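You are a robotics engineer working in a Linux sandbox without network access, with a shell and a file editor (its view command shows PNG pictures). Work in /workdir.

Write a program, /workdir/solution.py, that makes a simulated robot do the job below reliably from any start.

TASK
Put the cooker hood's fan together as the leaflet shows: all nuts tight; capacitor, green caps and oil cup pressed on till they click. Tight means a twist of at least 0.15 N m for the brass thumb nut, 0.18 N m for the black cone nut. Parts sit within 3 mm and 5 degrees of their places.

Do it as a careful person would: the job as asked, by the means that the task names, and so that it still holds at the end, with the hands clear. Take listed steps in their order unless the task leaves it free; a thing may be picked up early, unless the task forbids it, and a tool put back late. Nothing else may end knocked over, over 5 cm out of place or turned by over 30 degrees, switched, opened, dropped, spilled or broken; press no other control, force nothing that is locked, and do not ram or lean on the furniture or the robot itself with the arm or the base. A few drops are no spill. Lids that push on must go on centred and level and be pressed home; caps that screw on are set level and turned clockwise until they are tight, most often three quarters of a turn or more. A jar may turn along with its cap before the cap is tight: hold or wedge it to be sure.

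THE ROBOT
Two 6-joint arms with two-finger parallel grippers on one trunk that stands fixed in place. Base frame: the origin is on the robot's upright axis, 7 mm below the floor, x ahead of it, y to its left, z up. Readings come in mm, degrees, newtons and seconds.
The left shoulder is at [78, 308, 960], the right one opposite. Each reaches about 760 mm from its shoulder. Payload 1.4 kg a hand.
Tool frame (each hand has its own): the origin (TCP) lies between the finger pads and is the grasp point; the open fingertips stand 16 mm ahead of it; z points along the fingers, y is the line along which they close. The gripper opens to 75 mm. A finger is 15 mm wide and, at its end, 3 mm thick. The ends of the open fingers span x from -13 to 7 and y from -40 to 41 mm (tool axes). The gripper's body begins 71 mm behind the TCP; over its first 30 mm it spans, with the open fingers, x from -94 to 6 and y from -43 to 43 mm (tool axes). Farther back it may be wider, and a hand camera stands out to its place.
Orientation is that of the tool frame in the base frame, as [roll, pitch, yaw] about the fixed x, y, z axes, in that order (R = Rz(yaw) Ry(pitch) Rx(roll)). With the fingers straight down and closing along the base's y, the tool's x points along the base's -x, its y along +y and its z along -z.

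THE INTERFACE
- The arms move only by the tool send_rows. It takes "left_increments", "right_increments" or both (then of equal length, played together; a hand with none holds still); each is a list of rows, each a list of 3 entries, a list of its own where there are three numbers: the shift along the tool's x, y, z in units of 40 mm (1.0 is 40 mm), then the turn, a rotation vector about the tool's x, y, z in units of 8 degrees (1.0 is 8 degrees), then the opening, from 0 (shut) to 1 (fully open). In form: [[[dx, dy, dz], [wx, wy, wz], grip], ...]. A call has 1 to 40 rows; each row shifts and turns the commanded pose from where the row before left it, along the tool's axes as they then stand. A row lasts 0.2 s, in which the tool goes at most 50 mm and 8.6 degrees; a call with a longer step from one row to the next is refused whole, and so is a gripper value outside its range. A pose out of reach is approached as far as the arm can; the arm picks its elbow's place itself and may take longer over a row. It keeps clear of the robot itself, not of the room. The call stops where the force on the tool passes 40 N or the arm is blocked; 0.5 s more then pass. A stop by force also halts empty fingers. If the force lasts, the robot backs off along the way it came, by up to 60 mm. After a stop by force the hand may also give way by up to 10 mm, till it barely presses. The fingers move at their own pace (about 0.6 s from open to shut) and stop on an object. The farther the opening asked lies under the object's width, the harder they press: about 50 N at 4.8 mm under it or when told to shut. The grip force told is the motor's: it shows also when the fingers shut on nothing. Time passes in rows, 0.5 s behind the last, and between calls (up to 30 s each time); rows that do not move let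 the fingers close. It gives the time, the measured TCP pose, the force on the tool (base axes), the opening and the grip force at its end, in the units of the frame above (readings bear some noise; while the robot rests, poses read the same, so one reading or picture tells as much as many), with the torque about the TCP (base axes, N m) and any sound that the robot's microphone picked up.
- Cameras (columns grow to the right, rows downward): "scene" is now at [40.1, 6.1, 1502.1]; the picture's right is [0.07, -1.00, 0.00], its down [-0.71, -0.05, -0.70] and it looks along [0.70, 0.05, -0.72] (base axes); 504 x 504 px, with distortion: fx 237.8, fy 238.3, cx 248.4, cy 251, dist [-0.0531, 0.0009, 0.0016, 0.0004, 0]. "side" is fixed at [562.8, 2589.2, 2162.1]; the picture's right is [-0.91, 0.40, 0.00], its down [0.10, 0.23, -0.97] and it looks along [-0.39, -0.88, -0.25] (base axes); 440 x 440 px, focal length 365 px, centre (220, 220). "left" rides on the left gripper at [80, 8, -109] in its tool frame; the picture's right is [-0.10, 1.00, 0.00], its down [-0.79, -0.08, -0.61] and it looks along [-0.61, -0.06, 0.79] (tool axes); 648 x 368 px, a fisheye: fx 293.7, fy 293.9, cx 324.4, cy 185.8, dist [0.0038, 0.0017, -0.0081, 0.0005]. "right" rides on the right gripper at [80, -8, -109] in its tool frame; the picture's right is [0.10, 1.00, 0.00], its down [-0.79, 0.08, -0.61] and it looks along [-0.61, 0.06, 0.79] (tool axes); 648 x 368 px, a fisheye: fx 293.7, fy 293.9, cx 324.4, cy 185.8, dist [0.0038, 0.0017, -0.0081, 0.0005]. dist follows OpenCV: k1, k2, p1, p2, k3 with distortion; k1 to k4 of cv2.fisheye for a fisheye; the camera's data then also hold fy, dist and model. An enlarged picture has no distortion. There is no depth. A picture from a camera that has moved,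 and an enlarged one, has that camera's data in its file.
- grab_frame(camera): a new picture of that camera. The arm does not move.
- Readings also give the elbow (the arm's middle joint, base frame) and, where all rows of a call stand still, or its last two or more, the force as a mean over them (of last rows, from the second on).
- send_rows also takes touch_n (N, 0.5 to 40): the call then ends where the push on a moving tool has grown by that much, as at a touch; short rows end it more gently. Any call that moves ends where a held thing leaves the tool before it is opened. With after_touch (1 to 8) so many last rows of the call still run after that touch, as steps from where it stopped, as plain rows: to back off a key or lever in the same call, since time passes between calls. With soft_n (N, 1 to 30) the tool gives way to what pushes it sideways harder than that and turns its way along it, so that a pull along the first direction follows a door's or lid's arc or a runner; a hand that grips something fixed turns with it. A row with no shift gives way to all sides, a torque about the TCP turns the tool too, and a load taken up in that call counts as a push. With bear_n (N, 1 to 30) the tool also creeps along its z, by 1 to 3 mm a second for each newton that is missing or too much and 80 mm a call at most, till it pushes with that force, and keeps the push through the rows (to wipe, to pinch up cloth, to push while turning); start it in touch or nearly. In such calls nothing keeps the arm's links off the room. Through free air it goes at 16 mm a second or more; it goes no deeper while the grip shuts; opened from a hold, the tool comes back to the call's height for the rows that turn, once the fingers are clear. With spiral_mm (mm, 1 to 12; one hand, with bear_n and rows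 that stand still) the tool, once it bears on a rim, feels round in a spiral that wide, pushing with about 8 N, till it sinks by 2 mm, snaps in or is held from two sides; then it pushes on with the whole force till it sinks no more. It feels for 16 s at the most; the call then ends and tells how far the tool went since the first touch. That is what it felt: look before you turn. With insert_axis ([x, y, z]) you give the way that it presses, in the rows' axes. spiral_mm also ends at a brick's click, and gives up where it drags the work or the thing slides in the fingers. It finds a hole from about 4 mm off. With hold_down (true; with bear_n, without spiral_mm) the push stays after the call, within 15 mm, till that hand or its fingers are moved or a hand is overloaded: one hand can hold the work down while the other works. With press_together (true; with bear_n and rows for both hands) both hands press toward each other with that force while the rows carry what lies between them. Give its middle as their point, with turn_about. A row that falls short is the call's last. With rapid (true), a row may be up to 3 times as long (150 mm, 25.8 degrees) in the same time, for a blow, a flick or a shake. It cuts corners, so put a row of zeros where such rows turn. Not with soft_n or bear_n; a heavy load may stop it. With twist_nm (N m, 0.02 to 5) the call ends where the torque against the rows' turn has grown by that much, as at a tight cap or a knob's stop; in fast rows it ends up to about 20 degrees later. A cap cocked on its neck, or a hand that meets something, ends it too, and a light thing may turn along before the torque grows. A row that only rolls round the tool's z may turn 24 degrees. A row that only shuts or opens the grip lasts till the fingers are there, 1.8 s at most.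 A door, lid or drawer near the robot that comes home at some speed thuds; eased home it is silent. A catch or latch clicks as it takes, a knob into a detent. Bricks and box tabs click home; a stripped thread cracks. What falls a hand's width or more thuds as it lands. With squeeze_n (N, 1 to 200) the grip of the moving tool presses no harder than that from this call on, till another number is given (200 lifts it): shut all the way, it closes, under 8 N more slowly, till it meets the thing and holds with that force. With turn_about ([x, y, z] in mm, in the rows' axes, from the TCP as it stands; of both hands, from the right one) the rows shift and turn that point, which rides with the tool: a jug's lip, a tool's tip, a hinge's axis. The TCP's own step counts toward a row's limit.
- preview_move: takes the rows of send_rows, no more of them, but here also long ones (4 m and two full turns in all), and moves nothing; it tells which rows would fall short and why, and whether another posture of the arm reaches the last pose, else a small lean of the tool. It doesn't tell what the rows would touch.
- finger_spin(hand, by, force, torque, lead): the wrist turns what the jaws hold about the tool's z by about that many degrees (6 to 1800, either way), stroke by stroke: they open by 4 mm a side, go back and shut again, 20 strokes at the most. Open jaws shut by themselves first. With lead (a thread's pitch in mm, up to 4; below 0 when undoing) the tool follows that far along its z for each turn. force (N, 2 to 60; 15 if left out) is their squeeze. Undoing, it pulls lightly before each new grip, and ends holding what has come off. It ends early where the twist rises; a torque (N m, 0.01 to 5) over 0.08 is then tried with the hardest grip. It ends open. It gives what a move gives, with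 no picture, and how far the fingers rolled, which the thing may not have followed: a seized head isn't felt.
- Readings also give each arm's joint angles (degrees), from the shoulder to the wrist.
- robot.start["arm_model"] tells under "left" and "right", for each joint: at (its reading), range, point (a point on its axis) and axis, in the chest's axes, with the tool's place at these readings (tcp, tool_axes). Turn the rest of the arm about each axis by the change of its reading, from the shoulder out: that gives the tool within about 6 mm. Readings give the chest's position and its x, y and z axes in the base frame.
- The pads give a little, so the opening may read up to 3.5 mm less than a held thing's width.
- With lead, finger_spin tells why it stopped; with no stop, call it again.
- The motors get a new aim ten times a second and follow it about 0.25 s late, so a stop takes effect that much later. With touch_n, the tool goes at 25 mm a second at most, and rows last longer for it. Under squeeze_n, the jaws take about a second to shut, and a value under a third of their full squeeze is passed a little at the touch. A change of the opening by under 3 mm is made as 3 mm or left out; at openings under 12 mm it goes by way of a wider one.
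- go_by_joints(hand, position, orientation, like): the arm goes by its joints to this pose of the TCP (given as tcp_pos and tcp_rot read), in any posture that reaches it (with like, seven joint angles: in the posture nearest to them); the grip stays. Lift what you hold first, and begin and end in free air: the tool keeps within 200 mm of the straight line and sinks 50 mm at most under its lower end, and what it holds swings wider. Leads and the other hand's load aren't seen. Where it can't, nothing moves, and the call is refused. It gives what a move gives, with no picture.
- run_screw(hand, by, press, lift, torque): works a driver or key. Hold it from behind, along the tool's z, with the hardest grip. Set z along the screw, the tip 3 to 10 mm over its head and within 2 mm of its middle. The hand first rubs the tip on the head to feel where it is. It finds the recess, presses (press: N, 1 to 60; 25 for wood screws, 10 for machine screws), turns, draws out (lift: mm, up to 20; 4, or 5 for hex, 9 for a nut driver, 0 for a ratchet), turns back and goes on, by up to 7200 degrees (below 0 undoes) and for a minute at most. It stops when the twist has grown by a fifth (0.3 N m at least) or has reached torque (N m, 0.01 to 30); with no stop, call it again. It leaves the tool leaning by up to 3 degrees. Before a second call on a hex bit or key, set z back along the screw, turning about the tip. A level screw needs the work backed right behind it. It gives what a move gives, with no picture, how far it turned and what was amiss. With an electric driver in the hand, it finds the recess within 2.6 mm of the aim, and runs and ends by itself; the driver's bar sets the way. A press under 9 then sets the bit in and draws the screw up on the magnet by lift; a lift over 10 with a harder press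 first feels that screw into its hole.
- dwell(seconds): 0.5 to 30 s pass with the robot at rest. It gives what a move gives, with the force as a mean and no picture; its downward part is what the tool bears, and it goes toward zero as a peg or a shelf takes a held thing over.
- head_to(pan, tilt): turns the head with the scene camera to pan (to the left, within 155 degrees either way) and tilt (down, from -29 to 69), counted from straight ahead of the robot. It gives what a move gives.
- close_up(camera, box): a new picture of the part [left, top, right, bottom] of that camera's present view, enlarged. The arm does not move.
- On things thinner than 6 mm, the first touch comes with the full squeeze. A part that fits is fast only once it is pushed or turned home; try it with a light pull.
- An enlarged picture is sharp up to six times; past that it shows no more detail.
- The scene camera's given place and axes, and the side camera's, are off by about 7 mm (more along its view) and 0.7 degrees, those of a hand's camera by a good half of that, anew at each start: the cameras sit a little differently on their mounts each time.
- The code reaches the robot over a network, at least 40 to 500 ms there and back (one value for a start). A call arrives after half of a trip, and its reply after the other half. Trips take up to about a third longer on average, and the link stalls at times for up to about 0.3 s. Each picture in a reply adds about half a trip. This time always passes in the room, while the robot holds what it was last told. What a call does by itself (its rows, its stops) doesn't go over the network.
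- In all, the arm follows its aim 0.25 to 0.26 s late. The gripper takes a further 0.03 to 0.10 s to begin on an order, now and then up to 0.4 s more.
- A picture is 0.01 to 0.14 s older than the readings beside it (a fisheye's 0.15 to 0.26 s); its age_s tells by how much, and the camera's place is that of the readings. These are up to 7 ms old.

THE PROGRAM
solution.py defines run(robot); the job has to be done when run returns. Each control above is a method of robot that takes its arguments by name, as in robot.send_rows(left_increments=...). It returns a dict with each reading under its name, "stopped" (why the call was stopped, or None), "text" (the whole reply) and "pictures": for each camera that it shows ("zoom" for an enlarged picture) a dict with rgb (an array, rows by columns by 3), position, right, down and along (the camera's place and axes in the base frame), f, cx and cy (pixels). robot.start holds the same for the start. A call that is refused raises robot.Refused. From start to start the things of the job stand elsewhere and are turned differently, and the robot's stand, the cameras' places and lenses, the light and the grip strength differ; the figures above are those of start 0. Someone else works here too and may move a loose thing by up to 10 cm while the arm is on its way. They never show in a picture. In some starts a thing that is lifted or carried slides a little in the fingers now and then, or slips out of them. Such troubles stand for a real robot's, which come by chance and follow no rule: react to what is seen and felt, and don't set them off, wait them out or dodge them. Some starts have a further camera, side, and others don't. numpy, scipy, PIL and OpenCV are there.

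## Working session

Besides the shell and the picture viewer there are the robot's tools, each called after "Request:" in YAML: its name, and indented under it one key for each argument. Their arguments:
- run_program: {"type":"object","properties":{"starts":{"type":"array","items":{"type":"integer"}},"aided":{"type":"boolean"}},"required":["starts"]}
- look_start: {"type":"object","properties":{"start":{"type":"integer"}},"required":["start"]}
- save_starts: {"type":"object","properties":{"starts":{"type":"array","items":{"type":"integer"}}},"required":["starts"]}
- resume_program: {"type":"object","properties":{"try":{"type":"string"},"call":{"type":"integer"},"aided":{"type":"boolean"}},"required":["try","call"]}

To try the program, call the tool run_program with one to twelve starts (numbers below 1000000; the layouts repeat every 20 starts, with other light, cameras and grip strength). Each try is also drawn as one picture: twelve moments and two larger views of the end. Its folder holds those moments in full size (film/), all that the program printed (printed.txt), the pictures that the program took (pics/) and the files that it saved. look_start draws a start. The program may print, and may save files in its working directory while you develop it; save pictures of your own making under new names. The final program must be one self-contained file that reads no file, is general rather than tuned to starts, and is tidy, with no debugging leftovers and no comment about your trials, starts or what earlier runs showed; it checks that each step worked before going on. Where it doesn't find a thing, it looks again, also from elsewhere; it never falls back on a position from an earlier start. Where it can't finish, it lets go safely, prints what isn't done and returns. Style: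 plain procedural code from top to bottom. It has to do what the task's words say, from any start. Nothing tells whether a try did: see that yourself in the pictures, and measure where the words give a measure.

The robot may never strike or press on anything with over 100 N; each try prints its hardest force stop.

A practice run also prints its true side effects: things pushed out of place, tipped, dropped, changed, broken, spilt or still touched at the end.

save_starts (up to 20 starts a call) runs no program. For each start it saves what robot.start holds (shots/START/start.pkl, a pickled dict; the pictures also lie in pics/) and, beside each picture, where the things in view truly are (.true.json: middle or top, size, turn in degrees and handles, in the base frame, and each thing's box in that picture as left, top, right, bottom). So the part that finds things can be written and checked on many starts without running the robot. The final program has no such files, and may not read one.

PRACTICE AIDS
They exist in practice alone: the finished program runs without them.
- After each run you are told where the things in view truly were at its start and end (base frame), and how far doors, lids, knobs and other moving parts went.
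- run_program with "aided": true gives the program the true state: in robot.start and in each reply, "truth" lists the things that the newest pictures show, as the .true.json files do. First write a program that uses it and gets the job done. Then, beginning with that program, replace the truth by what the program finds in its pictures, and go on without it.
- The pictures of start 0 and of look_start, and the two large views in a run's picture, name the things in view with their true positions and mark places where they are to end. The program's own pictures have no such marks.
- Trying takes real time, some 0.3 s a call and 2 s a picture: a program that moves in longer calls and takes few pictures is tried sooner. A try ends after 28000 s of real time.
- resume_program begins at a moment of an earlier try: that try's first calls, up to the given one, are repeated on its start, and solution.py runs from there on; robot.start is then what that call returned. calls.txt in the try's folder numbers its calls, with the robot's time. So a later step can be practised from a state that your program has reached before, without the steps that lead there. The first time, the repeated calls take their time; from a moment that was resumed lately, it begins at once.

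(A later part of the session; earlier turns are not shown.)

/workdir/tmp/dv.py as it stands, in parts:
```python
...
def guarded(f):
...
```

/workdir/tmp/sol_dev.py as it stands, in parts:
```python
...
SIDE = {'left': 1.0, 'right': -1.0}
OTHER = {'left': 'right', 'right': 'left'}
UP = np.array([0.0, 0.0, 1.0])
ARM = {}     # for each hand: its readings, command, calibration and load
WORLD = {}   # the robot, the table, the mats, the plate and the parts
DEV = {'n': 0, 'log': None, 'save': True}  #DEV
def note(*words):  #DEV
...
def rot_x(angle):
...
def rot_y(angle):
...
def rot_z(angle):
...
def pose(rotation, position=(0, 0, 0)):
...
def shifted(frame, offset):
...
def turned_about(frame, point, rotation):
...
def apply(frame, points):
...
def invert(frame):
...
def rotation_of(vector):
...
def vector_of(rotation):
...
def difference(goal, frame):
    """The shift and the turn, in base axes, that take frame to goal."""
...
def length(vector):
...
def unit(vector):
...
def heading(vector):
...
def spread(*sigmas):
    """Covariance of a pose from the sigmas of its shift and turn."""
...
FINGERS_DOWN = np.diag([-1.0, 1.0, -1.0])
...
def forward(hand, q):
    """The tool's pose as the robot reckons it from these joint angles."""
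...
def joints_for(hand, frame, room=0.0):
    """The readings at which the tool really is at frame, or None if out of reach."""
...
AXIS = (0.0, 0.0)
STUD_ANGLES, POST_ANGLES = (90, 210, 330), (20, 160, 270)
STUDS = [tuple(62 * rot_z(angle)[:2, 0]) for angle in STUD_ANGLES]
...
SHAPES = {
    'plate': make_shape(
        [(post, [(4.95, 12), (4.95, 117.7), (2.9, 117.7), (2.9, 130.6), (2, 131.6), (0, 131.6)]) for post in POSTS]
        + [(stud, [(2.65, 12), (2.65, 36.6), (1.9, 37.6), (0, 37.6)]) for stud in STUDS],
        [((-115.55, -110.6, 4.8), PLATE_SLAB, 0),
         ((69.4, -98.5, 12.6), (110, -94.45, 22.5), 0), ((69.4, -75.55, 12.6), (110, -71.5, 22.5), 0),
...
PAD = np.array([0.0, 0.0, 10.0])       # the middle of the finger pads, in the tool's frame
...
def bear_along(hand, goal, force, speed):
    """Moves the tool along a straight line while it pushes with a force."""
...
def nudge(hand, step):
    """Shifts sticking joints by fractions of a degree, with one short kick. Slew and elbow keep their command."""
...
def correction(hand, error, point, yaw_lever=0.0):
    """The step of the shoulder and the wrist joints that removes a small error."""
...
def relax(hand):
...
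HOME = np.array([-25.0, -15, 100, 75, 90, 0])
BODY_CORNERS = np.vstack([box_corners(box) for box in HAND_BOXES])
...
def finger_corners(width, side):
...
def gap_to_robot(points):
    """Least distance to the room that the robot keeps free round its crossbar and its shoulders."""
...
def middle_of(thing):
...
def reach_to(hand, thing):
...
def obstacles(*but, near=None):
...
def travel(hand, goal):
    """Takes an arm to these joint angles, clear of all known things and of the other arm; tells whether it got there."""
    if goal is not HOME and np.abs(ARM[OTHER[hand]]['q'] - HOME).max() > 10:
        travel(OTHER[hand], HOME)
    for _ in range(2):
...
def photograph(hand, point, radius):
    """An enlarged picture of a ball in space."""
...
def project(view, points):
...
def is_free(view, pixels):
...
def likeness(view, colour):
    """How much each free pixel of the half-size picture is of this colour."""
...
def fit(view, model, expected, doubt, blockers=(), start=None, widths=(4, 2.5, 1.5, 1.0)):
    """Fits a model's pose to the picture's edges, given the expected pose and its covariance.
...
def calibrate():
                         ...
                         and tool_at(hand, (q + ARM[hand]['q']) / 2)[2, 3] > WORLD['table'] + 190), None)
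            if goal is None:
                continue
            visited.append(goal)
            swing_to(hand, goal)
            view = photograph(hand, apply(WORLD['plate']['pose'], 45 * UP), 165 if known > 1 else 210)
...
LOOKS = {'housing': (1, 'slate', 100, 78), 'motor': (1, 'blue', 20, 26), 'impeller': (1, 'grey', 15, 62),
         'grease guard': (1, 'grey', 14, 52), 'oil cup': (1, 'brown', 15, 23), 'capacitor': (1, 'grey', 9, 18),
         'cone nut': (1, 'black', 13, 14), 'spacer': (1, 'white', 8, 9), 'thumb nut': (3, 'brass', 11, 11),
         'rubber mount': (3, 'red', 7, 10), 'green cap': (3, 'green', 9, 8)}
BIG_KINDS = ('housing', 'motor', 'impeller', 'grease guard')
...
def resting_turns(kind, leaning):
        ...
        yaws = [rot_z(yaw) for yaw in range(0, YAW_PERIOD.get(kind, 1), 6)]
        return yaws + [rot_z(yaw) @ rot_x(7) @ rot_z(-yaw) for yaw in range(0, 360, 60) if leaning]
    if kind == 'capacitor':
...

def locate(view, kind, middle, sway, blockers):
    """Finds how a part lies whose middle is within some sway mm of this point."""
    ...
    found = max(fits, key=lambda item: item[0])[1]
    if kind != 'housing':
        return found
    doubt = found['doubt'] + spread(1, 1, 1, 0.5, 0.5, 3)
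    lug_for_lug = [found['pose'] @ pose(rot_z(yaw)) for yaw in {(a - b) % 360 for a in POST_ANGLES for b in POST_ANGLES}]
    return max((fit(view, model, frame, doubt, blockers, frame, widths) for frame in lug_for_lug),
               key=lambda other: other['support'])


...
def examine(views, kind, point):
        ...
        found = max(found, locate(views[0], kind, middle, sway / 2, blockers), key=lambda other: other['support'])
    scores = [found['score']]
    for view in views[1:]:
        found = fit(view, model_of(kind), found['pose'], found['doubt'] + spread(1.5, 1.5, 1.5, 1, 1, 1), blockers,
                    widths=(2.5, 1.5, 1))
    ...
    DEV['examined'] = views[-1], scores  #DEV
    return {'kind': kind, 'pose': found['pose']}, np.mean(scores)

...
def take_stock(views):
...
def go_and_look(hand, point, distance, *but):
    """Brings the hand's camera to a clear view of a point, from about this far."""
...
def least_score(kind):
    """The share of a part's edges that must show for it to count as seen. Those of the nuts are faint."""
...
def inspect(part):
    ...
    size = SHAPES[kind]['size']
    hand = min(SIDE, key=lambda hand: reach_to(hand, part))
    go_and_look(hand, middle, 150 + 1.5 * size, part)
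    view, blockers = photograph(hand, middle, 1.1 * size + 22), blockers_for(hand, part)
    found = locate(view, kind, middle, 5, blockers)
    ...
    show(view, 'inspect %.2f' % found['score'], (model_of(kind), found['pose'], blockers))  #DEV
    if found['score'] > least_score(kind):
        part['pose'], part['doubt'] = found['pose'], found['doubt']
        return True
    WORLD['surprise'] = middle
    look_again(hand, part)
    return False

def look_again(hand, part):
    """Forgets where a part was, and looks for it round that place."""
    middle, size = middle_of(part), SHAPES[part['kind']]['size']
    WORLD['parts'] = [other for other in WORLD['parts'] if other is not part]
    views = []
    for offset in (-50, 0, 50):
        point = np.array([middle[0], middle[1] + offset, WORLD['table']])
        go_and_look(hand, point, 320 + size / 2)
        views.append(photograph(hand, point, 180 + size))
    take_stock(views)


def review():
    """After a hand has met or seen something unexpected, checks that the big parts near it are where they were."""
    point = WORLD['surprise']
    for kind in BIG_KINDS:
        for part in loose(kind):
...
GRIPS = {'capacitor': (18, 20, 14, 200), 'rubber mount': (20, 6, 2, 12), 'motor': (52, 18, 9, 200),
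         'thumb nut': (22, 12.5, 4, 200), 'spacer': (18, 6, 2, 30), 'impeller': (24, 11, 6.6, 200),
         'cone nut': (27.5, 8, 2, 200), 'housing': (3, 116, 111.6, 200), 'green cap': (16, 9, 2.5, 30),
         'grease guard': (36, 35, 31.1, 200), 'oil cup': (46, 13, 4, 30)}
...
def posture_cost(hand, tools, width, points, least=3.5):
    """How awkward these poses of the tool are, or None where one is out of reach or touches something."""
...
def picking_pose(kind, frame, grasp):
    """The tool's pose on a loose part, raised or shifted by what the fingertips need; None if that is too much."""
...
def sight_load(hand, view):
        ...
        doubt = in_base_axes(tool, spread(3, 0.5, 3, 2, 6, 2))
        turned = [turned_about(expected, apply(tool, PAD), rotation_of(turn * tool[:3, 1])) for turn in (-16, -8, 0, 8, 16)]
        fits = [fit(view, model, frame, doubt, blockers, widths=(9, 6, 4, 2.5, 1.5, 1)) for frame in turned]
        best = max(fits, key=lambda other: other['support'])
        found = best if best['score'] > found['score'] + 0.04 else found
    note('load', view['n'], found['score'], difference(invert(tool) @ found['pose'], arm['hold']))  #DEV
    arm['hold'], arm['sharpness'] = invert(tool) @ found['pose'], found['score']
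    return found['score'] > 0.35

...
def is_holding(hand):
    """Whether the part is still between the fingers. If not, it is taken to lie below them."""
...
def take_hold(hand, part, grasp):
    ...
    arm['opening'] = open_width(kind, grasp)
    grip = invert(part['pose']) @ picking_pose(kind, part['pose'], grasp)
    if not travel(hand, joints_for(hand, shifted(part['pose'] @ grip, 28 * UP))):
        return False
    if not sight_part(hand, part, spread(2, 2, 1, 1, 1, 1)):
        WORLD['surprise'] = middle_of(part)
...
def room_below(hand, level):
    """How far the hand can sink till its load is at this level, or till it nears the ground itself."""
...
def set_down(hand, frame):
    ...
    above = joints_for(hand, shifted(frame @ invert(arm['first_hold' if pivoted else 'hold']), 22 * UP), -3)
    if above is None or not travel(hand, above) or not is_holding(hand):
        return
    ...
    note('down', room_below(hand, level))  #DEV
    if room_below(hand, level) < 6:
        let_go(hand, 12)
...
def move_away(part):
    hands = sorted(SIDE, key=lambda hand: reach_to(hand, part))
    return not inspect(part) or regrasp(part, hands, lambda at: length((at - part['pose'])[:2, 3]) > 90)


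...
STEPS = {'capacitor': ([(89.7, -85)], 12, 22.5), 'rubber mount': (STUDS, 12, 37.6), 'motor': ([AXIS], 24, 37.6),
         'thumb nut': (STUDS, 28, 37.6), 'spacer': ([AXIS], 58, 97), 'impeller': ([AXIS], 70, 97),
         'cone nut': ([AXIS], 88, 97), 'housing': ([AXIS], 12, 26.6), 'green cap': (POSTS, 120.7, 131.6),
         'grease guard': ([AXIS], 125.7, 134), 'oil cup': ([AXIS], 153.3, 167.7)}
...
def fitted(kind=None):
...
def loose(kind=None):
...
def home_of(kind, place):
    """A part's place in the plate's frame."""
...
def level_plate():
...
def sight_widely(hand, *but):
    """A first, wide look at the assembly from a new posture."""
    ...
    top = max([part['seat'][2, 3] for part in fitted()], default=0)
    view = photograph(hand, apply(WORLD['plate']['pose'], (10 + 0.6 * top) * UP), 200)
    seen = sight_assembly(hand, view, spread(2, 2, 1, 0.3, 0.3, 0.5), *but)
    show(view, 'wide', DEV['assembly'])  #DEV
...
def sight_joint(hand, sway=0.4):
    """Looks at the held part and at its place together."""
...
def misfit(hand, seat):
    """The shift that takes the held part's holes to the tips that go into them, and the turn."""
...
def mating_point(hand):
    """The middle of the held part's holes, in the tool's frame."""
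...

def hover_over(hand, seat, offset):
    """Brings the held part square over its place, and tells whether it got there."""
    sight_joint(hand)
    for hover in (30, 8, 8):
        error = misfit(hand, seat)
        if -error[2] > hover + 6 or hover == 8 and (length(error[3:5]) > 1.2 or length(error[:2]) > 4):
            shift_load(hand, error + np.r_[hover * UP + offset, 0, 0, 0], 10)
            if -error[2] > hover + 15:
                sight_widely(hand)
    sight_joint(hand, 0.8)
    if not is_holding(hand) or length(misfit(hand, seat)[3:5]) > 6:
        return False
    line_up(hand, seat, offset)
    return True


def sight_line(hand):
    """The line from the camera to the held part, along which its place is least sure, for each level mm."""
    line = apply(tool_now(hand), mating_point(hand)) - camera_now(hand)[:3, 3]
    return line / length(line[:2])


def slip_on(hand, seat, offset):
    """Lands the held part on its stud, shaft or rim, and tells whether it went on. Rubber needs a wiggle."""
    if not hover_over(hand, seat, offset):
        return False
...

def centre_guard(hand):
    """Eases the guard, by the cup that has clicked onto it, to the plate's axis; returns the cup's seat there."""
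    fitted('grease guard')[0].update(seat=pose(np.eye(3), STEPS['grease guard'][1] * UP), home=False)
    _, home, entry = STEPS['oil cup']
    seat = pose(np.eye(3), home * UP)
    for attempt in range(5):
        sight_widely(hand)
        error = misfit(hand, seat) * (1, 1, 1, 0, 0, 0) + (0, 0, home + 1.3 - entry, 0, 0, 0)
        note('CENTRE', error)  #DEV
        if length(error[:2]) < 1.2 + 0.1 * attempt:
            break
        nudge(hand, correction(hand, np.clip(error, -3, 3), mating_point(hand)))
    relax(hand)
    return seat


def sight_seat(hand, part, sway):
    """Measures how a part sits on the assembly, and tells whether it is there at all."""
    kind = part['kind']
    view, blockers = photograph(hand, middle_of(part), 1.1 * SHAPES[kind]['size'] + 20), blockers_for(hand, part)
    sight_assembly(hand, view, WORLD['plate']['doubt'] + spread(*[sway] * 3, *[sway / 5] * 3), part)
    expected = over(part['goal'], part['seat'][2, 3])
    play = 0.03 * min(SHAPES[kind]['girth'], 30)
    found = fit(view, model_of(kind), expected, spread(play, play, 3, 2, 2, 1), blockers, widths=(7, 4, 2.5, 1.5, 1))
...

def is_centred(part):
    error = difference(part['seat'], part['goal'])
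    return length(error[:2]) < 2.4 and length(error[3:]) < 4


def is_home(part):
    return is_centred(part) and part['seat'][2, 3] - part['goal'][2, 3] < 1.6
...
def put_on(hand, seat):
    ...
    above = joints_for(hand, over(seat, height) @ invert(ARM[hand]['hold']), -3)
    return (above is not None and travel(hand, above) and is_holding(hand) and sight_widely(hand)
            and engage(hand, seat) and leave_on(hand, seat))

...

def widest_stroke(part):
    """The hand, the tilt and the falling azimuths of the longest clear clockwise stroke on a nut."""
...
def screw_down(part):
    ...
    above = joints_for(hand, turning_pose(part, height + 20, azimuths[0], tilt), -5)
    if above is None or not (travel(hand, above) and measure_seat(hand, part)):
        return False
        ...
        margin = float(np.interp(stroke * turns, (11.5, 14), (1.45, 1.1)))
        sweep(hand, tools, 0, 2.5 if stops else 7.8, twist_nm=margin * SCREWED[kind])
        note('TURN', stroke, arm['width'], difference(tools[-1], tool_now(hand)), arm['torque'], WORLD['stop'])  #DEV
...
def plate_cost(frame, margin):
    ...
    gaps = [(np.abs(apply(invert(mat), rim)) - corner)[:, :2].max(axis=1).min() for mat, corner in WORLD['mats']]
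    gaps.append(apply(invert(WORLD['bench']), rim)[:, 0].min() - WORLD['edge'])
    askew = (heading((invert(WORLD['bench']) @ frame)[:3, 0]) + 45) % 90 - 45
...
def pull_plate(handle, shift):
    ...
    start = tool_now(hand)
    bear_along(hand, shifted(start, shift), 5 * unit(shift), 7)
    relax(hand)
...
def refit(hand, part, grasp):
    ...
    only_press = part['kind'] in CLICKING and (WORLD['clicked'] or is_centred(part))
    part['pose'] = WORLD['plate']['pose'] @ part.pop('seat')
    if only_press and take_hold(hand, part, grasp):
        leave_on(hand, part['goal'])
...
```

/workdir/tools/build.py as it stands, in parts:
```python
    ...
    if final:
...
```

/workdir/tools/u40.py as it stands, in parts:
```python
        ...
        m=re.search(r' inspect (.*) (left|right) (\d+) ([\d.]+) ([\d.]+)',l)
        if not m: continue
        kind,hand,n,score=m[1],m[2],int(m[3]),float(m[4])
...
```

```bash
cd /workdir && cp -r src tmp/src_038 && cp tmp/x.py tmp/x_preview.py && cat > /tmp/e.py <<'EOF'
from ed import *
# --- 1: no crash where a grasp can't be had; centring of the guard
sub('m4_paths','''    if goal is not HOME and np.abs(ARM[OTHER[hand]]['q'] - HOME).max() > 10:
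''','''    if goal is None:
        return False
    if goal is not HOME and np.abs(ARM[OTHER[hand]]['q'] - HOME).max() > 10:
''')
sub('m8_handle','''    grip = invert(part['pose']) @ picking_pose(kind, part['pose'], grasp)
    if not travel(hand, joints_for(hand, shifted(part['pose'] @ grip, 28 * UP))):
        return False
''','''    tool = picking_pose(kind, part['pose'], grasp)
    if tool is None or not travel(hand, joints_for(hand, shifted(tool, 28 * UP), -3)):
        return False
    grip = invert(part['pose']) @ tool
''')
sub('m8_handle','''    if above is None or not travel(hand, above) or not is_holding(hand):''','''    if not (travel(hand, above) and is_holding(hand)):''')
sub('m8b_seat','''    return (above is not None and travel(hand, above) and is_holding(hand) and sight_widely(hand)
            and engage(hand, seat) and leave_on(hand, seat))''','''    return (travel(hand, above) and is_holding(hand) and sight_widely(hand)
            and engage(hand, seat) and leave_on(hand, seat))''')
sub('m8c_screw','''    if above is None or not (travel(hand, above) and measure_seat(hand, part)):''','''    if not (travel(hand, above) and measure_seat(hand, part)):''')
func('m8b_seat','centre_guard','''
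def centre_guard(hand):
    """Lifts the guard by the cup that has clicked onto it and sets it on the plate's axis; returns the cup's seat."""
    guard = fitted('grease guard')[0]
    guard.update(seat=pose(np.eye(3), STEPS['grease guard'][1] * UP), home=False)
    _, home, entry = STEPS['oil cup']
    seat = pose(np.eye(3), home * UP)
    sight_widely(hand)
    note('CENTRE?', misfit(hand, seat))  #DEV
    if length(misfit(hand, seat)[:2]) > 1.2:
        ARM[hand]['part']['weight'] = guard.get('weight', 1)
        for attempt in range(6):
            error = misfit(hand, seat) * (1, 1, 1, 0, 0, 0) + (0, 0, home + 3 - entry, 0, 0, 0)
            note('CENTRE', error)  #DEV
            if length(error[:2]) < 0.7 + 0.1 * attempt:
                break
            nudge(hand, correction(hand, np.clip(error, -3, 3), mating_point(hand)))
            sight_widely(hand)
        land(hand, seat, entry - home - 2)
        relax(hand)
        sight_widely(hand); note('CENTRED', misfit(hand, seat))  #DEV
    return seat
''')
func('m8b_seat','is_centred','''
def is_centred(part):
    """Whether a part sits straight on its place. Each refit widens the bound by the doubt that is left."""
    error = difference(part['seat'], part['goal'])
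    return length(error[:2]) < min(2.4 + 0.3 * part.get('refits', 0), 3) and length(error[3:]) < 4
''')
sub('m9_run','''    part['pose'] = WORLD['plate']['pose'] @ part.pop('seat')
''','''    part.update(pose=WORLD['plate']['pose'] @ part.pop('seat'), refits=part.get('refits', 0) + 1)
''')
# --- 2: colour check, wider second look, the other hand looks if need be
sub('m7_find','''def locate(view, kind, middle, sway, blockers):''','''def has_its_colour(view, kind, frame):
    """Whether the picture shows a part's colour where the part would be."""
    shape = SHAPES[kind]
    pixels = project(view, apply(frame, 0.2 * shape['centre'] + 0.8 * shape['skin']))
    columns, rows = (pixels[is_free(view, pixels)] // 2).astype(int).T
    return likeness(view, LOOKS[kind][1])[rows, columns].sum() > 0.04 * len(rows)


def locate(view, kind, middle, sway, blockers):''')
sub('m7_find','''    scores = [found['score']]
    for view in views[1:]:''','''    scores = [found['score']]
    coloured = has_its_colour(views[0], kind, found['pose'])
    for view in views[1:]:''')
sub('m7_find','''    return {'kind': kind, 'pose': found['pose']}, np.mean(scores)''','''    return {'kind': kind, 'pose': found['pose']}, coloured * np.mean(scores)''')
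sub('m7_find','''    if found['score'] > least_score(kind):
        part['pose']''','''    if found['score'] > least_score(kind) and has_its_colour(view, kind, found['pose']):
        part['pose']''')
sub('m7_find','''    hand = min(SIDE, key=lambda hand: reach_to(hand, part))
    go_and_look(hand, middle, 150 + 1.5 * size, part)
''','''    hands = sorted(SIDE, key=lambda hand: reach_to(hand, part))
    hand = next((hand for hand in hands if go_and_look(hand, middle, 150 + 1.5 * size, part)), hands[0])
''')
func('m7_find','look_again','''
def look_again(hand, part):
    """Forgets where a part was, and looks for it round that place."""
    kind, middle = part['kind'], middle_of(part)
    size, views = SHAPES[kind]['size'], []
    WORLD['parts'] = [other for other in WORLD['parts'] if other is not part]
    known = len(loose(kind))
    for offsets in ([(0, -50), (0, 0), (0, 50)], [(-80, 50), (-80, -50), (80, -50), (80, 50)]):
        for offset in offsets:
            point = np.r_[middle[:2] + offset, WORLD['table']]
            go_and_look(hand, point, 320 + size / 2)
            views.append(photograph(hand, point, 180 + size))
        take_stock(views)
        if len(loose(kind)) > known:
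            break
''')
# --- 5: a part that slid far in the fingers
sub('m8_handle','''        turned = [turned_about(expected, apply(tool, PAD), rotation_of(turn * tool[:3, 1])) for turn in (-16, -8, 0, 8, 16)]
        fits = [fit(view, model, frame, doubt, blockers, widths=(9, 6, 4, 2.5, 1.5, 1)) for frame in turned]
''','''        guesses = [turned_about(shifted(expected, -drop * UP), apply(tool, PAD), rotation_of(turn * tool[:3, 1]))
                   for drop in np.arange(0, min(0.7 * model[0][0]['height'], 22), 7) for turn in (-16, -8, 0, 8, 16)]
        fits = [fit(view, model, frame, doubt, blockers, widths=(9, 6, 4, 2.5, 1.5, 1)) for frame in guesses]
''')
sub('m8_handle','''    arm['hold'], arm['sharpness'] = invert(tool) @ found['pose'], found['score']
''','''    arm['hold'], arm['sharpness'] = invert(tool) @ found['pose'], max(found['score'], arm['sharpness'] - 0.04)
''')
sub('m8_handle','''    if room_below(hand, level) < 6:''','''    if room_below(hand, level) < 14:''')
# --- 6: mend the aim before going down
func('m8b_seat','hover_over','''
def hover_over(hand, seat, offset):
    """Brings the held part square over its place, first sideways and then down; tells whether it got there."""
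    sight_joint(hand)
    for _ in range(3):
        error = misfit(hand, seat)
        if -error[2] < 36 or length(error[:2]) < 3 and length(error[3:5]) < 2:
            break
        shift_load(hand, error * (1, 1, 0, 1, 1, 1))
        sight_joint(hand, 0.8)
    for hover in (30, 8, 8):
        error = misfit(hand, seat)
        if -error[2] > hover + 6 or hover == 8 and (length(error[3:5]) > 1.2 or length(error[:2]) > 4):
            shift_load(hand, error + np.r_[hover * UP + offset, 0, 0, 0], 10)
            if -misfit(hand, seat)[2] > hover + 20:
                note('HELD UP', misfit(hand, seat))  #DEV
                return False
            if -error[2] > hover + 15:
                sight_widely(hand)
    sight_joint(hand, 0.8)
    if not is_holding(hand) or length(misfit(hand, seat)[3:5]) > 6:
        return False
    line_up(hand, seat, offset)
    return True
''')
EOF
cd tools && PYTHONPATH=.:$PYTHONPATH python3 /tmp/e.py && cd ..
sh tools/lg.sh 038_start137 | awk '/STEP 11/{f=1} f' | grep -n -E "held|lined|LANDED|REPLY" | head -8 | cut -c1-150;  awk '/STEP 11/{f=1} f' runs/038_start137/log.txt | awk '/STATE held/{f=1} f' | grep -E " (assembly|load) " | head -8 | cut -c1-110
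```

```text
9:911 STATE held911 cpu 113.64
10:927 lined up 0 82.41 [13.7 -0.38 -89.5 0.26 -1.98 1.21]
11:933 lined up 1 82.38 [13.52 0.16 -89.37 -0.01 -1.92 1.23]
12:939 lined up 2 81.26 [15.66 2.58 -87.51 -1.26 -1.2 0.94]
13:945 lined up 3 80.81 [15.74 2.79 -87.41 -1.64 -1.09 1.22]
14:947 LANDED housing 256 [17.82 1.32 -84.86 -1.97 -2.52 1.12] [-13.9 11. 21.2]
15:962 lined up 0 80.7 [11.37 2.08 -88.11 -0.84 -1.62 1.04]
16:968 lined up 1 80.52 [12.11 2.69 -87.81 -1.22 -1.35 0.96]
1840  913 assembly 246 0.52 [-3.41  1.63 -0.6  -0.34  0.08  0.42]
1840  914 assembly 247 0.5 [ 4.93 -0.81  0.97 -0.48  0.07  0.12]
1840  914 load 247 0.67 [-1.68  5.11  4.83 -2.37 -1.71  1.29]
1845  916 assembly 248 0.68 [-2.16 -0.6  -0.45 -0.15  0.11 -0.22]
1848  918 assembly 249 0.64 [-1.12 -0.29 -0.26 -0.07  0.07 -0.22]
1852  920 assembly 250 0.64 [-1.13  0.16 -0.3  -0.05  0.09 -0.16]
1852  921 assembly 251 0.5 [-1.31  0.5  -0.33  0.06  0.02 -0.44]
1852  921 load 251 0.7 [12.58  3.43 -7.36 -1.12  6.51  1.12]
```

```bash
cd /workdir && python3 tools/mont.py tmp/m.png 3 0.6 runs/038_start137/v{246,247,248}.jpg
```

```text
(no output)
```

View /workdir/tmp/m.png

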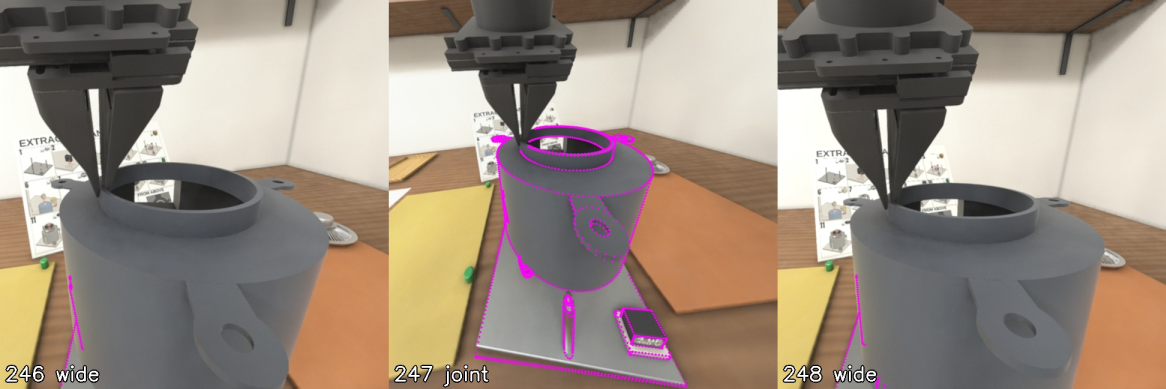

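```bash
cd /workdir && cat > /tmp/e.py <<'EOF'
from ed import *
sub('m8b_seat','''    view = photograph(hand, apply(WORLD['plate']['pose'], (10 + 0.6 * top) * UP), 200)
''','''    behind_housing = (ARM[hand]['part'] or {}).get('kind') == 'housing'
    view = photograph(hand, apply(WORLD['plate']['pose'], (10 + 0.6 * top) * UP), 400 if behind_housing else 200)
''')
func('m8c_screw','widest_stroke','''
def strokes_on(part, hand, tilt, points, least):
    """The runs of falling azimuths through which a hand can turn a nut at this tilt, each after its worth."""
    run, roll = [], 0
    for azimuth in range(720, 0, -8):
        tools = [turning_pose(part, STEPS[part['kind']][1] + extra, azimuth, tilt) for extra in (0, 8, 25)]
        if posture_cost(hand, tools, GRIPS[part['kind']][0] + 12, points, least) is None:
            run = []
            continue
        last, roll = roll, joints_for(hand, tools[0])[5]
        run = run * int(abs(roll - last) < 30) + [azimuth]
        if len(run) > 2:
            yield 8 * len(run) - 3 * abs(tilt - 15) * min(1, len(run) / 20), hand, tilt, run


def widest_stroke(part):
    """The hand, the tilt and the azimuths of the longest clockwise stroke on a nut, with less room if need be."""
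    points, strokes = obstacles(part, near=middle_of(part) + 60 * UP), []
    points = points[points[:, 2] > WORLD['table'] + STEPS[part['kind']][1] + 2]
    for least in (6, 4, 2.5):
        for hand, tilt in itertools.product(SIDE, range(3, 43, 3)):
            strokes += strokes_on(part, hand, tilt, points, least)
        if strokes and len(max(strokes)[3]) > 7:
            break
    if not strokes:
        raise RuntimeError('no hand can turn the %s' % part['kind'])
    return max(strokes)[1:]
''')
sub('m8c_screw','''2.5 if stops else 7.8, twist_nm''','''2.5 if stops else min(7.8, 2 + 36 * turns), twist_nm''')
sub('m8d_plate','''    bear_along(hand, shifted(start, shift), 5 * unit(shift), 7)''','''    bear_along(hand, shifted(start, shift + 8 * unit(shift)), 5 * unit(shift), 7)''')
EOF
cd tools && PYTHONPATH=.:$PYTHONPATH python3 /tmp/e.py && cat > u41.py <<'EOF'
from dev import *
for s in (122,124,126,127,128,129,131,132,135,136,137,138):
    load_state('038_start%d'%s,'plate'); P=WORLD['plate']['pose']; level_plate()
    skin=SHAPES['plate']['skin']; rim=apply(P,skin[skin[:,2]<5])
    for k,pl in [('capacitor',STEPS['capacitor'][0][0]),('motor',AXIS)]:
        p=loose(k)[0]; p['seat']=home_of(k,pl)
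    out=[];t=time.process_time()
    for p,pl in zip(loose('thumb nut'),STUDS):
        p['seat']=p['goal']=home_of('thumb nut',pl); h,ti,az=widest_stroke(p); out.append((h[0],ti,az[0]-az[-1]))
    print(s,P[:2,3].round(),round(heading(P[:3,0])),'edge gap %.0f'%(apply(invert(WORLD['bench']),rim)[:,0].min()-WORLD['edge']),'cost %.0f'%plate_cost(P,0),out,'%.0fs'%(time.process_time()-t))
EOF
python3 u41.py
```

```text
122 [477. 130.] -86 edge gap 35 cost 188 [('l', 15, 104), ('l', 18, 112), ('r', 24, 112)] 5s
124 [435. 181.] -77 edge gap 40 cost 199 [('l', 6, 136), ('l', 18, 112), ('r', 30, 112)] 6s
126 [409.  94.] -72 edge gap 20 cost 68 [('l', 6, 136), ('l', 18, 104), ('r', 21, 152)] 7s
127 [483. -58.] -94 edge gap 34 cost 134 [('r', 21, 64), ('l', 18, 120), ('r', 21, 152)] 6s
128 [444. 160.] 176 edge gap 21 cost 179 [('l', 6, 120), ('l', 21, 128), ('l', 21, 192)] 6s
129 [459.  82.] -88 edge gap 29 cost 114 [('l', 15, 104), ('l', 18, 112), ('r', 21, 160)] 7s
131 [500. -28.] -94 edge gap 32 cost 154 [('r', 27, 40), ('l', 18, 120), ('r', 21, 152)] 6s
132 [434. 165.] 14 edge gap 20 cost 175 [('l', 15, 128), ('l', 18, 216), ('l', 18, 144)] 6s
135 [438. 170.] -89 edge gap 23 cost 193 [('l', 6, 136), ('l', 24, 120), ('r', 24, 104)] 6s
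136 [486. 111.] 180 edge gap 19 cost 183 [('l', 15, 104), ('l', 21, 112), ('l', 21, 184)] 5s
137 [457. -54.] -104 edge gap 19 cost 100 [('r', 15, 96), ('l', 18, 112), ('r', 21, 160)] 7s
138 [400. 239.] -82 edge gap 63 cost 260 [('l', 6, 136), ('l', 15, 80), ('l', 21, 96)] 5s
```

```bash
cd /workdir && cat > /tmp/e.py <<'EOF'
from ed import *
sub('m8d_plate','''[:, 0].min() - WORLD['edge'])''','''[:, 0].min() - WORLD['edge'] + 6)''')
sub('m7_find','''        return yaws + [rot_z(yaw) @ rot_x(7) @ rot_z(-yaw) for yaw in range(0, 360, 60) if leaning]''','''        return yaws + [rot_z(yaw) @ rot_x(tilt) @ rot_z(-yaw)
                       for tilt, step in ((6, 45), (11, 20)) for yaw in range(0, 360, step) if leaning]''')
EOF
cd tools && PYTHONPATH=.:$PYTHONPATH python3 /tmp/e.py && sed -i "s/        if not m: continue/        if not m or os.environ.get('K',m[1])!=m[1]: continue/" u40.py && K='grease guard' python3 u40.py 038_start128 038_start129 038_start138 038_start132| awk '{printf "%s:%s %s %s t%s | ", $1,$3,$4,$5,$6}'
```

```text
128:201 0.36 0.47 t9 | 128:210 0.46 0.54 t11 | 128:214 0.47 0.63 t10 | 128:219 0.39 0.73 t10 | 128:223 0.39 0.39 t1 | 128:228 0.39 0.76 t10 | 128:232 0.41 0.67 t10 | 128:237 0.41 0.75 t10 | 128:241 0.36 0.47 t9 | 128:249 0.51 0.68 t10 | 128:252 0.43 0.77 t10 | 128:254 0.38 0.68 t10 | 128:258 0.39 0.40 t1 | 128:263 0.43 0.51 t11 | 129:288 0.28 0.28 t1 | 129:292 0.67 0.61 t0 | 129:293 0.77 0.36 t1 | 138:74 0.39 0.71 t9 | 132:327 0.78 0.75 t5 | 132:330 0.55 0.77 t10 | 132:331 0.75 0.73 t10 | 132:336 0.55 0.68 t0 | 
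```

```bash
cd /workdir && cat > /tmp/e.py <<'EOF'
from ed import *
sub('m7_find','''    if kind != 'housing':
        return found
    doubt = found['doubt'] + spread(1, 1, 1, 0.5, 0.5, 3)
    lug_for_lug = [found['pose'] @ pose(rot_z(yaw)) for yaw in {(a - b) % 360 for a in POST_ANGLES for b in POST_ANGLES}]
    return max((fit(view, model, frame, doubt, blockers, frame, widths) for frame in lug_for_lug),
               key=lambda other: other['support'])
''','''    others = []
    if kind == 'housing':       # one lug may have been taken for another
        frames = [found['pose'] @ pose(rot_z(a - b)) for a, b in itertools.permutations(POST_ANGLES, 2)]
        others = [fit(view, model, frame, found['doubt'] + spread(1, 1, 1, 0.5, 0.5, 3), blockers, frame, widths)
                  for frame in frames + [found['pose']]]
    elif kind in BIG_KINDS and found['score'] < 0.66:       # or one ring for another
        turns = [rot_z(yaw) @ rot_x(tilt) @ rot_z(-yaw) for tilt in (4, 9) for yaw in range(0, 360, 45)]
        others = [fit(view, model, turned_about(found['pose'], apply(found['pose'], centre), turn),
                      spread(3, 3, 3, 4, 4, 4), blockers, widths=widths) for turn in turns]
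    return max([found] + others, key=lambda other: other['support'])
''')
EOF
cd tools && PYTHONPATH=.:$PYTHONPATH python3 /tmp/e.py && K='grease guard' python3 u40.py 038_start128 038_start129 038_start138 038_start132 038_start122 038_start126| awk '{printf "%s:%s %s %s t%s | ", $1,$3,$4,$5,$6}'; echo;  K='impeller' python3 u40.py 038_start128 038_start129 038_start124 038_start132 038_start122 038_start126| awk '{printf "%s:%s %s %s t%s | ", $1,$3,$4,$5,$6}'
```

```text
128:201 0.36 0.73 t10 | 128:210 0.46 0.68 t10 | 128:214 0.47 0.69 t10 | 128:219 0.39 0.73 t10 | 128:223 0.39 0.70 t10 | 128:228 0.39 0.76 t10 | 128:232 0.41 0.67 t10 | 128:237 0.41 0.75 t10 | 128:241 0.36 0.76 t10 | 128:249 0.51 0.68 t10 | 128:252 0.43 0.77 t10 | 128:254 0.38 0.68 t10 | 128:258 0.39 0.70 t10 | 128:263 0.43 0.75 t10 | 129:288 0.28 0.76 t0 | 129:292 0.67 0.77 t0 | 129:293 0.77 0.78 t0 | 138:74 0.39 0.71 t9 | 132:327 0.78 0.75 t5 | 132:330 0.55 0.77 t10 | 132:331 0.75 0.73 t10 | 132:336 0.55 0.68 t0 | 122:420 0.63 0.78 t0 | 122:423 0.74 0.75 t0 | 122:424 0.76 0.78 t0 | 126:327 0.74 0.75 t8 | 126:332 0.62 0.73 t0 | 126:334 0.62 0.75 t0 | 126:335 0.54 0.64 t0 | 
128:200 0.72 0.73 t0 | 129:196 0.53 0.70 t0 | 124:220 0.75 0.75 t0 | 132:236 0.75 0.73 t0 | 122:271 0.65 0.69 t0 | 126:232 0.66 0.69 t0 | 
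```

```bash
cd /workdir && cut -c1-200 tmp/x_preview.py | head -20; grep -h -m2 "robot's body" runs/026_start3/log.txt | cut -c1-420; grep -l "robot's body" runs/03[3-8]*/log.txt | wc -l
```

```text
import re
def short(robot,rows):
    t=robot.preview_move(left_increments=rows)['text']
    return re.findall(r'short by ([\d.]+) mm and ([\d.]+)',t)[-1:]
def S(*v):return [list(v),[0,0,0],1]
def T(*v):return [[0,0,0],list(v),1]
def main(robot):
    wake(robot)
    vs=(0,0.001,0.0015,0.002,0.003,0.0033,0.005,0.007,0.008,0.009,0.0096,0.011,0.013,0.015,0.016,0.02,0.03,0.05)
    note('shift',[(v,short(robot,[S(-v,0,0)]*39+[S(-10,0,0)])) for v in vs])
    note('big',[(v,short(robot,[S(-0.5-v,0,0),S(0.5,0,0)]*19+[S(-10,0,0)])) for v in vs])
    note('one',[(v,short(robot,[S(-10-39*v,0,0)])) for v in vs])
    note('turn',[(v,short(robot,[T(0,0,v)]*39+[T(0,0,17)])) for v in vs])
    note('lever',[(v,short(robot,[S(0,6,0)]+[T(0,0,v)]*37+[S(0,-6,0),S(-10,0,0)])) for v in vs])
    note('lever1',[(v,short(robot,[S(0,6,0)]+[T(0,0,37*v)]+[S(0,-6,0),S(-10,0,0)])) for v in vs])
def run(robot):guarded(lambda:main(robot))
 200  108 REPLY left ["left hand out of reach, approached as far as the arm can: row 5 (row 5: the arm would meet the robot's body; short by 5.0 mm and 0.0 degrees)"]
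 204  111 REPLY left ["left hand out of reach, approached as far as the arm can: row 1 (row 1: the arm would meet the robot's body; short by 13.0 mm and 1.0 degrees)"]
0
```

```bash
cd /workdir && cat > tmp/x.py <<'EOF'
def main(robot):
    wake(robot); hand='left'; ARM[hand]['calibration']=np.zeros((4,6)); R=np.random.default_rng(0); out=[]
    def row(a,b):
        s=invert(a)@b; return [(s[:3,3]/40).tolist(),(vector_of(s[:3,:3])/8).tolist(),0.45]
    while len(out)<700:
        T=pose(rot_z(R.uniform(-180,180))@rot_y(-R.uniform(-60,60))@FINGERS_DOWN,(R.uniform(170,380),R.uniform(-50,560),R.choice([752,760,790,850,900])))
        q=joints_for(hand,T,1)
        if q is None: continue
        c=apply(T,np.vstack([BODY_CORNERS,finger_corners(34,1),finger_corners(34,-1)]))
        if not -50<gap_to_robot(c)<15: continue
        M=shifted(T,(70,0,30))
        if joints_for(hand,M,1) is None: continue
        qs=np.linspace(ARM[hand]['aim'],joints_for(hand,M),7)[1:]
        fr=[ARM[hand]['command']]+[forward(hand,x) for x in qs]+[T]
        try: t=robot.preview_move(left_increments=[row(a,b) for a,b in zip(fr,fr[1:])])['text']
        except robot.Refused as e: t='REFUSED '+str(e)
        out.append((q,T,t))
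    pickle.dump(out,open('prev.pkl','wb'))
def run(robot):guarded(lambda:main(robot))
EOF
python3 tools/build.py tmp/dv.py tmp/x.py
```

```text
2630 lines
```

Request:
run_program:
  starts: [100]

```text
start 100: the program ran to its end; ended at 134 s after 706 calls; force stops 0; side effects: none; picture: runs/039_start100/film.png
truly, at the start (base frame, mm): fan back plate middle [544.0, 72.0, 799.0], turned -88.0 degrees; fan motor middle [473.0, -179.0, 781.0], turned -84.0 degrees; rubber mount middle [342.0, 222.0, 740.0], turned -1.0 degrees; rubber mount middle [308.0, 516.0, 740.0], turned 102.0 degrees; rubber mount middle [396.0, 344.0, 750.0], turned 98.0 degrees; white shaft spacer middle [420.0, -320.0, 750.0], turned -28.0 degrees; fan impeller middle [618.0, -148.0, 765.0], turned 107.0 degrees; fan housing middle [526.0, 424.0, 805.0], turned -84.0 degrees; grease guard middle [686.0, -360.0, 765.0], turned -135.0 degrees; brass thumb nut middle [357.0, 481.0, 753.0], turned -172.0 degrees; brass thumb nut middle [444.0, 562.0, 743.0], turned -107.0 degrees; brass thumb nut middle [380.0, 442.0, 753.0], turned 92.0 degrees; black cone nut middle [416.0, -430.0, 753.0], turned -109.0 degrees; green push cap middle [408.0, 195.0, 742.0], turned 5.0 degrees; green push cap middle [638.0, 298.0, 753.0], turned -145.0 degrees; green push cap middle [320.0, 377.0, 743.0], turned 121.0 degrees
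truly, at the end (base frame, mm): fan back plate middle [544.0, 72.0, 799.0], turned -88.0 degrees; fan motor middle [473.0, -179.0, 781.0], turned -84.0 degrees; rubber mount middle [342.0, 222.0, 740.0], turned -1.0 degrees; rubber mount middle [308.0, 516.0, 740.0], turned 102.0 degrees; rubber mount middle [396.0, 344.0, 750.0], turned 98.0 degrees; white shaft spacer middle [420.0, -320.0, 750.0], turned -28.0 degrees; fan impeller middle [618.0, -148.0, 765.0], turned 107.0 degrees; fan housing middle [526.0, 424.0, 805.0], turned -84.0 degrees; grease guard middle [686.0, -360.0, 765.0], turned -135.0 degrees; brass thumb nut middle [357.0, 481.0, 753.0], turned -172.0 degrees; brass thumb nut middle [444.0, 562.0, 743.0], turned -107.0 degrees; brass thumb nut middle [380.0, 442.0, 753.0], turned 92.0 degrees; black cone nut middle [416.0, -430.0, 753.0], turned -109.0 degrees; green push cap middle [408.0, 195.0, 742.0], turned 5.0 degrees; green push cap middle [638.0, 298.0, 753.0], turned -145.0 degrees; green push cap middle [320.0, 377.0, 743.0], turned 121.0 degrees
```

```bash
cd /workdir/tools && cat > u42.py <<'EOF'
from dev import *
import re,collections
D=pickle.load(open('/workdir/runs/039_start100/prev.pkl','rb'))
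print([(k[:150],n) for k,n in collections.Counter(re.sub(r'-?[\d.]+','#',t) for _,_,t in D).most_common(5)])
rows=[]
for q,T,t in D:
    c=apply(T,np.vstack([BODY_CORNERS,finger_corners(34,1),finger_corners(34,-1)]))
    rows.append((gap_to_robot(c),gap_to_robot(c[:16]),gap_to_robot(c[16:40]),gap_to_robot(c[40:]),*T[:3,3],"body" in t))
rows=np.array(rows)
for y0,y1 in ((-50,100),(100,200),(200,280),(280,360),(360,560)):
    r=rows[(rows[:,5]>y0)&(rows[:,5]<y1)]
    print(y0,y1,[(g,int(r[(r[:,0]>g)&(r[:,0]<g+10),-1].sum()),int(((r[:,0]>g)&(r[:,0]<g+10)).sum())) for g in range(-50,20,10)])
b=rows[rows[:,-1]>0]; print(b[np.argsort(-b[:,0])][:10].round())
EOF
python3 u42.py | cut -c1-900
```

```text
[('every row is in reach', 653), ("left hand would fall short: row # (row #: the arm would meet the robot's body; short by # mm and # degrees; no clear posture reaches the last pose fro", 31), ("left hand would fall short: row # (row #: the arm would meet the robot's body; short by # mm and # degrees; no clear posture reaches the last pose fro", 14), ("left hand would fall short: row # (row #: the arm would meet the robot's body; short by # mm and # degrees; another posture of the arm reaches the las", 2)]
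-50 100 [(-50, 4, 32), (-40, 0, 24), (-30, 0, 25), (-20, 0, 26), (-10, 0, 27), (0, 0, 23), (10, 0, 14)]
100 200 [(-50, 1, 19), (-40, 0, 24), (-30, 0, 19), (-20, 0, 18), (-10, 0, 16), (0, 0, 12), (10, 0, 8)]
200 280 [(-50, 3, 14), (-40, 0, 16), (-30, 0, 15), (-20, 0, 19), (-10, 0, 16), (0, 0, 23), (10, 0, 9)]
280 360 [(-50, 2, 11), (-40, 4, 29), (-30, 1, 15), (-20, 0, 15), (-10, 0, 18), (0, 0, 12), (10, 0, 10)]
360 560 [(-50, 7, 17), (-40, 7, 19), (-30, 7, 31), (-20, 4, 29), (-10, 2, 36), (0, 5, 44), (10, 0, 15)]
[[  5.   7.  50.   5. 189. 484. 790.   1.]
 [  5.   5.  35.   5. 212. 470. 790.   1.]
 [  4.   7.  46.   4. 243. 424. 752.   1.]
 [  1.   1.  33.   1. 219. 451. 752.   1.]
 [  1.   1.  42.   1. 186. 496. 790.   1.]
 [ -1.  -1.  31.  -1. 187. 485. 760.   1.]
 [-10. -10.  17.  -9. 219. 439. 752.   1.]
 [-11. -11.  47.  -9. 266. 425. 760.   1.]
 [-14. -10.  27. -14. 228. 411. 760.   1.]
 [-16.  -6.  46. -16. 192. 419. 850.   1.]]
```

```bash
cd /workdir/tools && cat > u43.py <<'EOF'
from dev import *
import re,collections
from scipy.optimize import differential_evolution
D=pickle.load(open('/workdir/runs/039_start100/prev.pkl','rb'))
print(collections.Counter(tuple(re.findall(r'row (\d+):',t)) for _,_,t in D))
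H=np.vstack([BODY_CORNERS,finger_corners(34,1),finger_corners(34,-1)])
C=np.array([apply(T,H) for q,T,t in D]); Y=np.array(["body" in t for _,_,t in D])
g0=np.array([gap_to_robot(c) for c in C])
for i in np.argsort(-g0*Y-1e3*Y)[:6]:
    q,T,t=D[i]; c=C[i]; d=np.sqrt((c[:,0]-30)**2+np.maximum(c[:,1]-300,0)**2+(c[:,2]-800)**2)
    print(q.round(),T[:3,3].round(),re.findall(r'short by ([\d.]+)',t),'nearest',c[d.argmin()].round())
def gap(p):
    x,y,z=C[...,0],C[...,1],C[...,2]
    a=np.sqrt((x-p[0])**2+np.maximum(y-p[1],0)**2+(z-p[2])**2).min(1)-p[3]
    b=np.sqrt((x-p[4])**2+(y-p[5])**2+np.maximum(z-p[6],0)**2).min(1)-p[7]
    return np.minimum(a,b)
def loss(p):
    g=gap(p); return 5*np.logaddexp(0,g[Y]/2).sum()+np.logaddexp(0,-g[~Y]/2).sum()
r=differential_evolution(loss,[(-60,80),(200,500),(700,900),(80,260),(0,100),(280,420),(700,1000),(50,200)],maxiter=60,popsize=10,seed=0,polish=False)
g=gap(r.x);print(r.x.round(),r.fun,np.sort(g[Y])[-5:],np.sort(g[~Y])[:5])
EOF
python3 u43.py | cut -c1-300
```

```text
Counter({(): 653, ('7',): 47})
[-62.   8. 144.  27.  96.  80.] [189. 484. 790.] ['13.0'] nearest [166. 446. 847.]
[-54.   8. 144.  28.  67. -90.] [212. 470. 790.] ['6.0'] nearest [163. 451. 840.]
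[-27.  18. 145.  22. 114. 103.] [243. 424. 752.] ['9.0'] nearest [190. 425. 822.]
[-71.  36. 132.  30.  66.  52.] [219. 451. 752.] ['8.0'] nearest [168. 445. 813.]
[-30.  16. 147.  20. 114. -83.] [186. 496. 790.] ['9.0'] nearest [196. 412. 811.]
[-45.  16. 145.  19.  89. -78.] [187. 485. 760.] ['10.0'] nearest [155. 452. 826.]
[ 41. 332. 816. 136.  95. 396. 810.  89.] 531.5006138870726 [ 4.77  4.77  5.36  6.56 28.07] [-48.92 -46.95 -36.92 -34.95 -28.14]
```

```bash
cd /workdir/tools && cat > u44.py <<'EOF'
from dev import *
import re
from scipy.optimize import differential_evolution
D=pickle.load(open('/workdir/runs/039_start100/prev.pkl','rb'))
Y=np.array(["body" in t for _,_,t in D]); TT=np.array([T for _,T,_ in D])
def gap(p):
    pts=np.linspace([p[4],0,p[5]],[p[6],0,p[7]],6)
    C=np.einsum('nij,kj->nki',TT[:,:3,:3],pts)+TT[:,None,:3,3]
    x,y,z=C[...,0],C[...,1],C[...,2]
    return np.sqrt(np.maximum(x-p[0],0)**2+np.maximum(y-p[1],0)**2+np.maximum(np.abs(z-p[2])-p[8],0)**2).min(1)-p[3]
def loss(p):
    g=gap(p); return 3*np.logaddexp(0,g[Y]/2).sum()+np.logaddexp(0,-g[~Y]/2).sum()
r=differential_evolution(loss,[(-60,160),(200,500),(700,1000),(20,260),(-90,90),(-100,20),(-90,90),(-220,-50),(0,150)],maxiter=300,popsize=12,seed=0,polish=False)
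g=gap(r.x);print(r.x.round(),r.fun,np.sort(g[Y])[-5:],np.sort(g[~Y])[:5])
EOF
python3 u44.py | cut -c1-300
```

```text
[ 79. 396. 831. 150. -17. -48. -60. -73.   1.] 173.18390051991145 [ 1.51  2.74  4.76  6.67 20.  ] [-34.06 -25.01 -12.66 -12.64 -12.38]
```

```bash
cd /workdir/tools && cat > u45.py <<'EOF'
from dev import *
D=pickle.load(open('/workdir/runs/039_start100/prev.pkl','rb'))
H=np.vstack([BODY_CORNERS,finger_corners(34,1),finger_corners(34,-1)])
C=np.array([apply(T,H) for q,T,t in D]); Y=np.array(["body" in t for _,_,t in D])
x,y,z=C[...,0],C[...,1],C[...,2]
out=[]
for x0,y0,z0 in itertools.product((-60,-30,0,30,60,90),(300,330,360,390,420),(770,800,830,860)):
    d=np.sqrt((x-x0)**2+np.maximum(y-y0,0)**2+(z-z0)**2).min(1); r=d[Y].max()
    out.append((int((d[~Y]<r).sum()),x0,y0,z0,round(r)))
print(sorted(out)[:6], 'now', sum(gap_to_robot(c)<0 for c in C[~Y]))
EOF
python3 u45.py | cut -c1-300
```

```text
[(141, -30, 420, 830, 205), (153, -60, 420, 830, 234), (154, 30, 420, 860, 143), (157, -30, 390, 830, 208), (161, 0, 390, 830, 181), (163, -60, 390, 830, 237)] now 488
```

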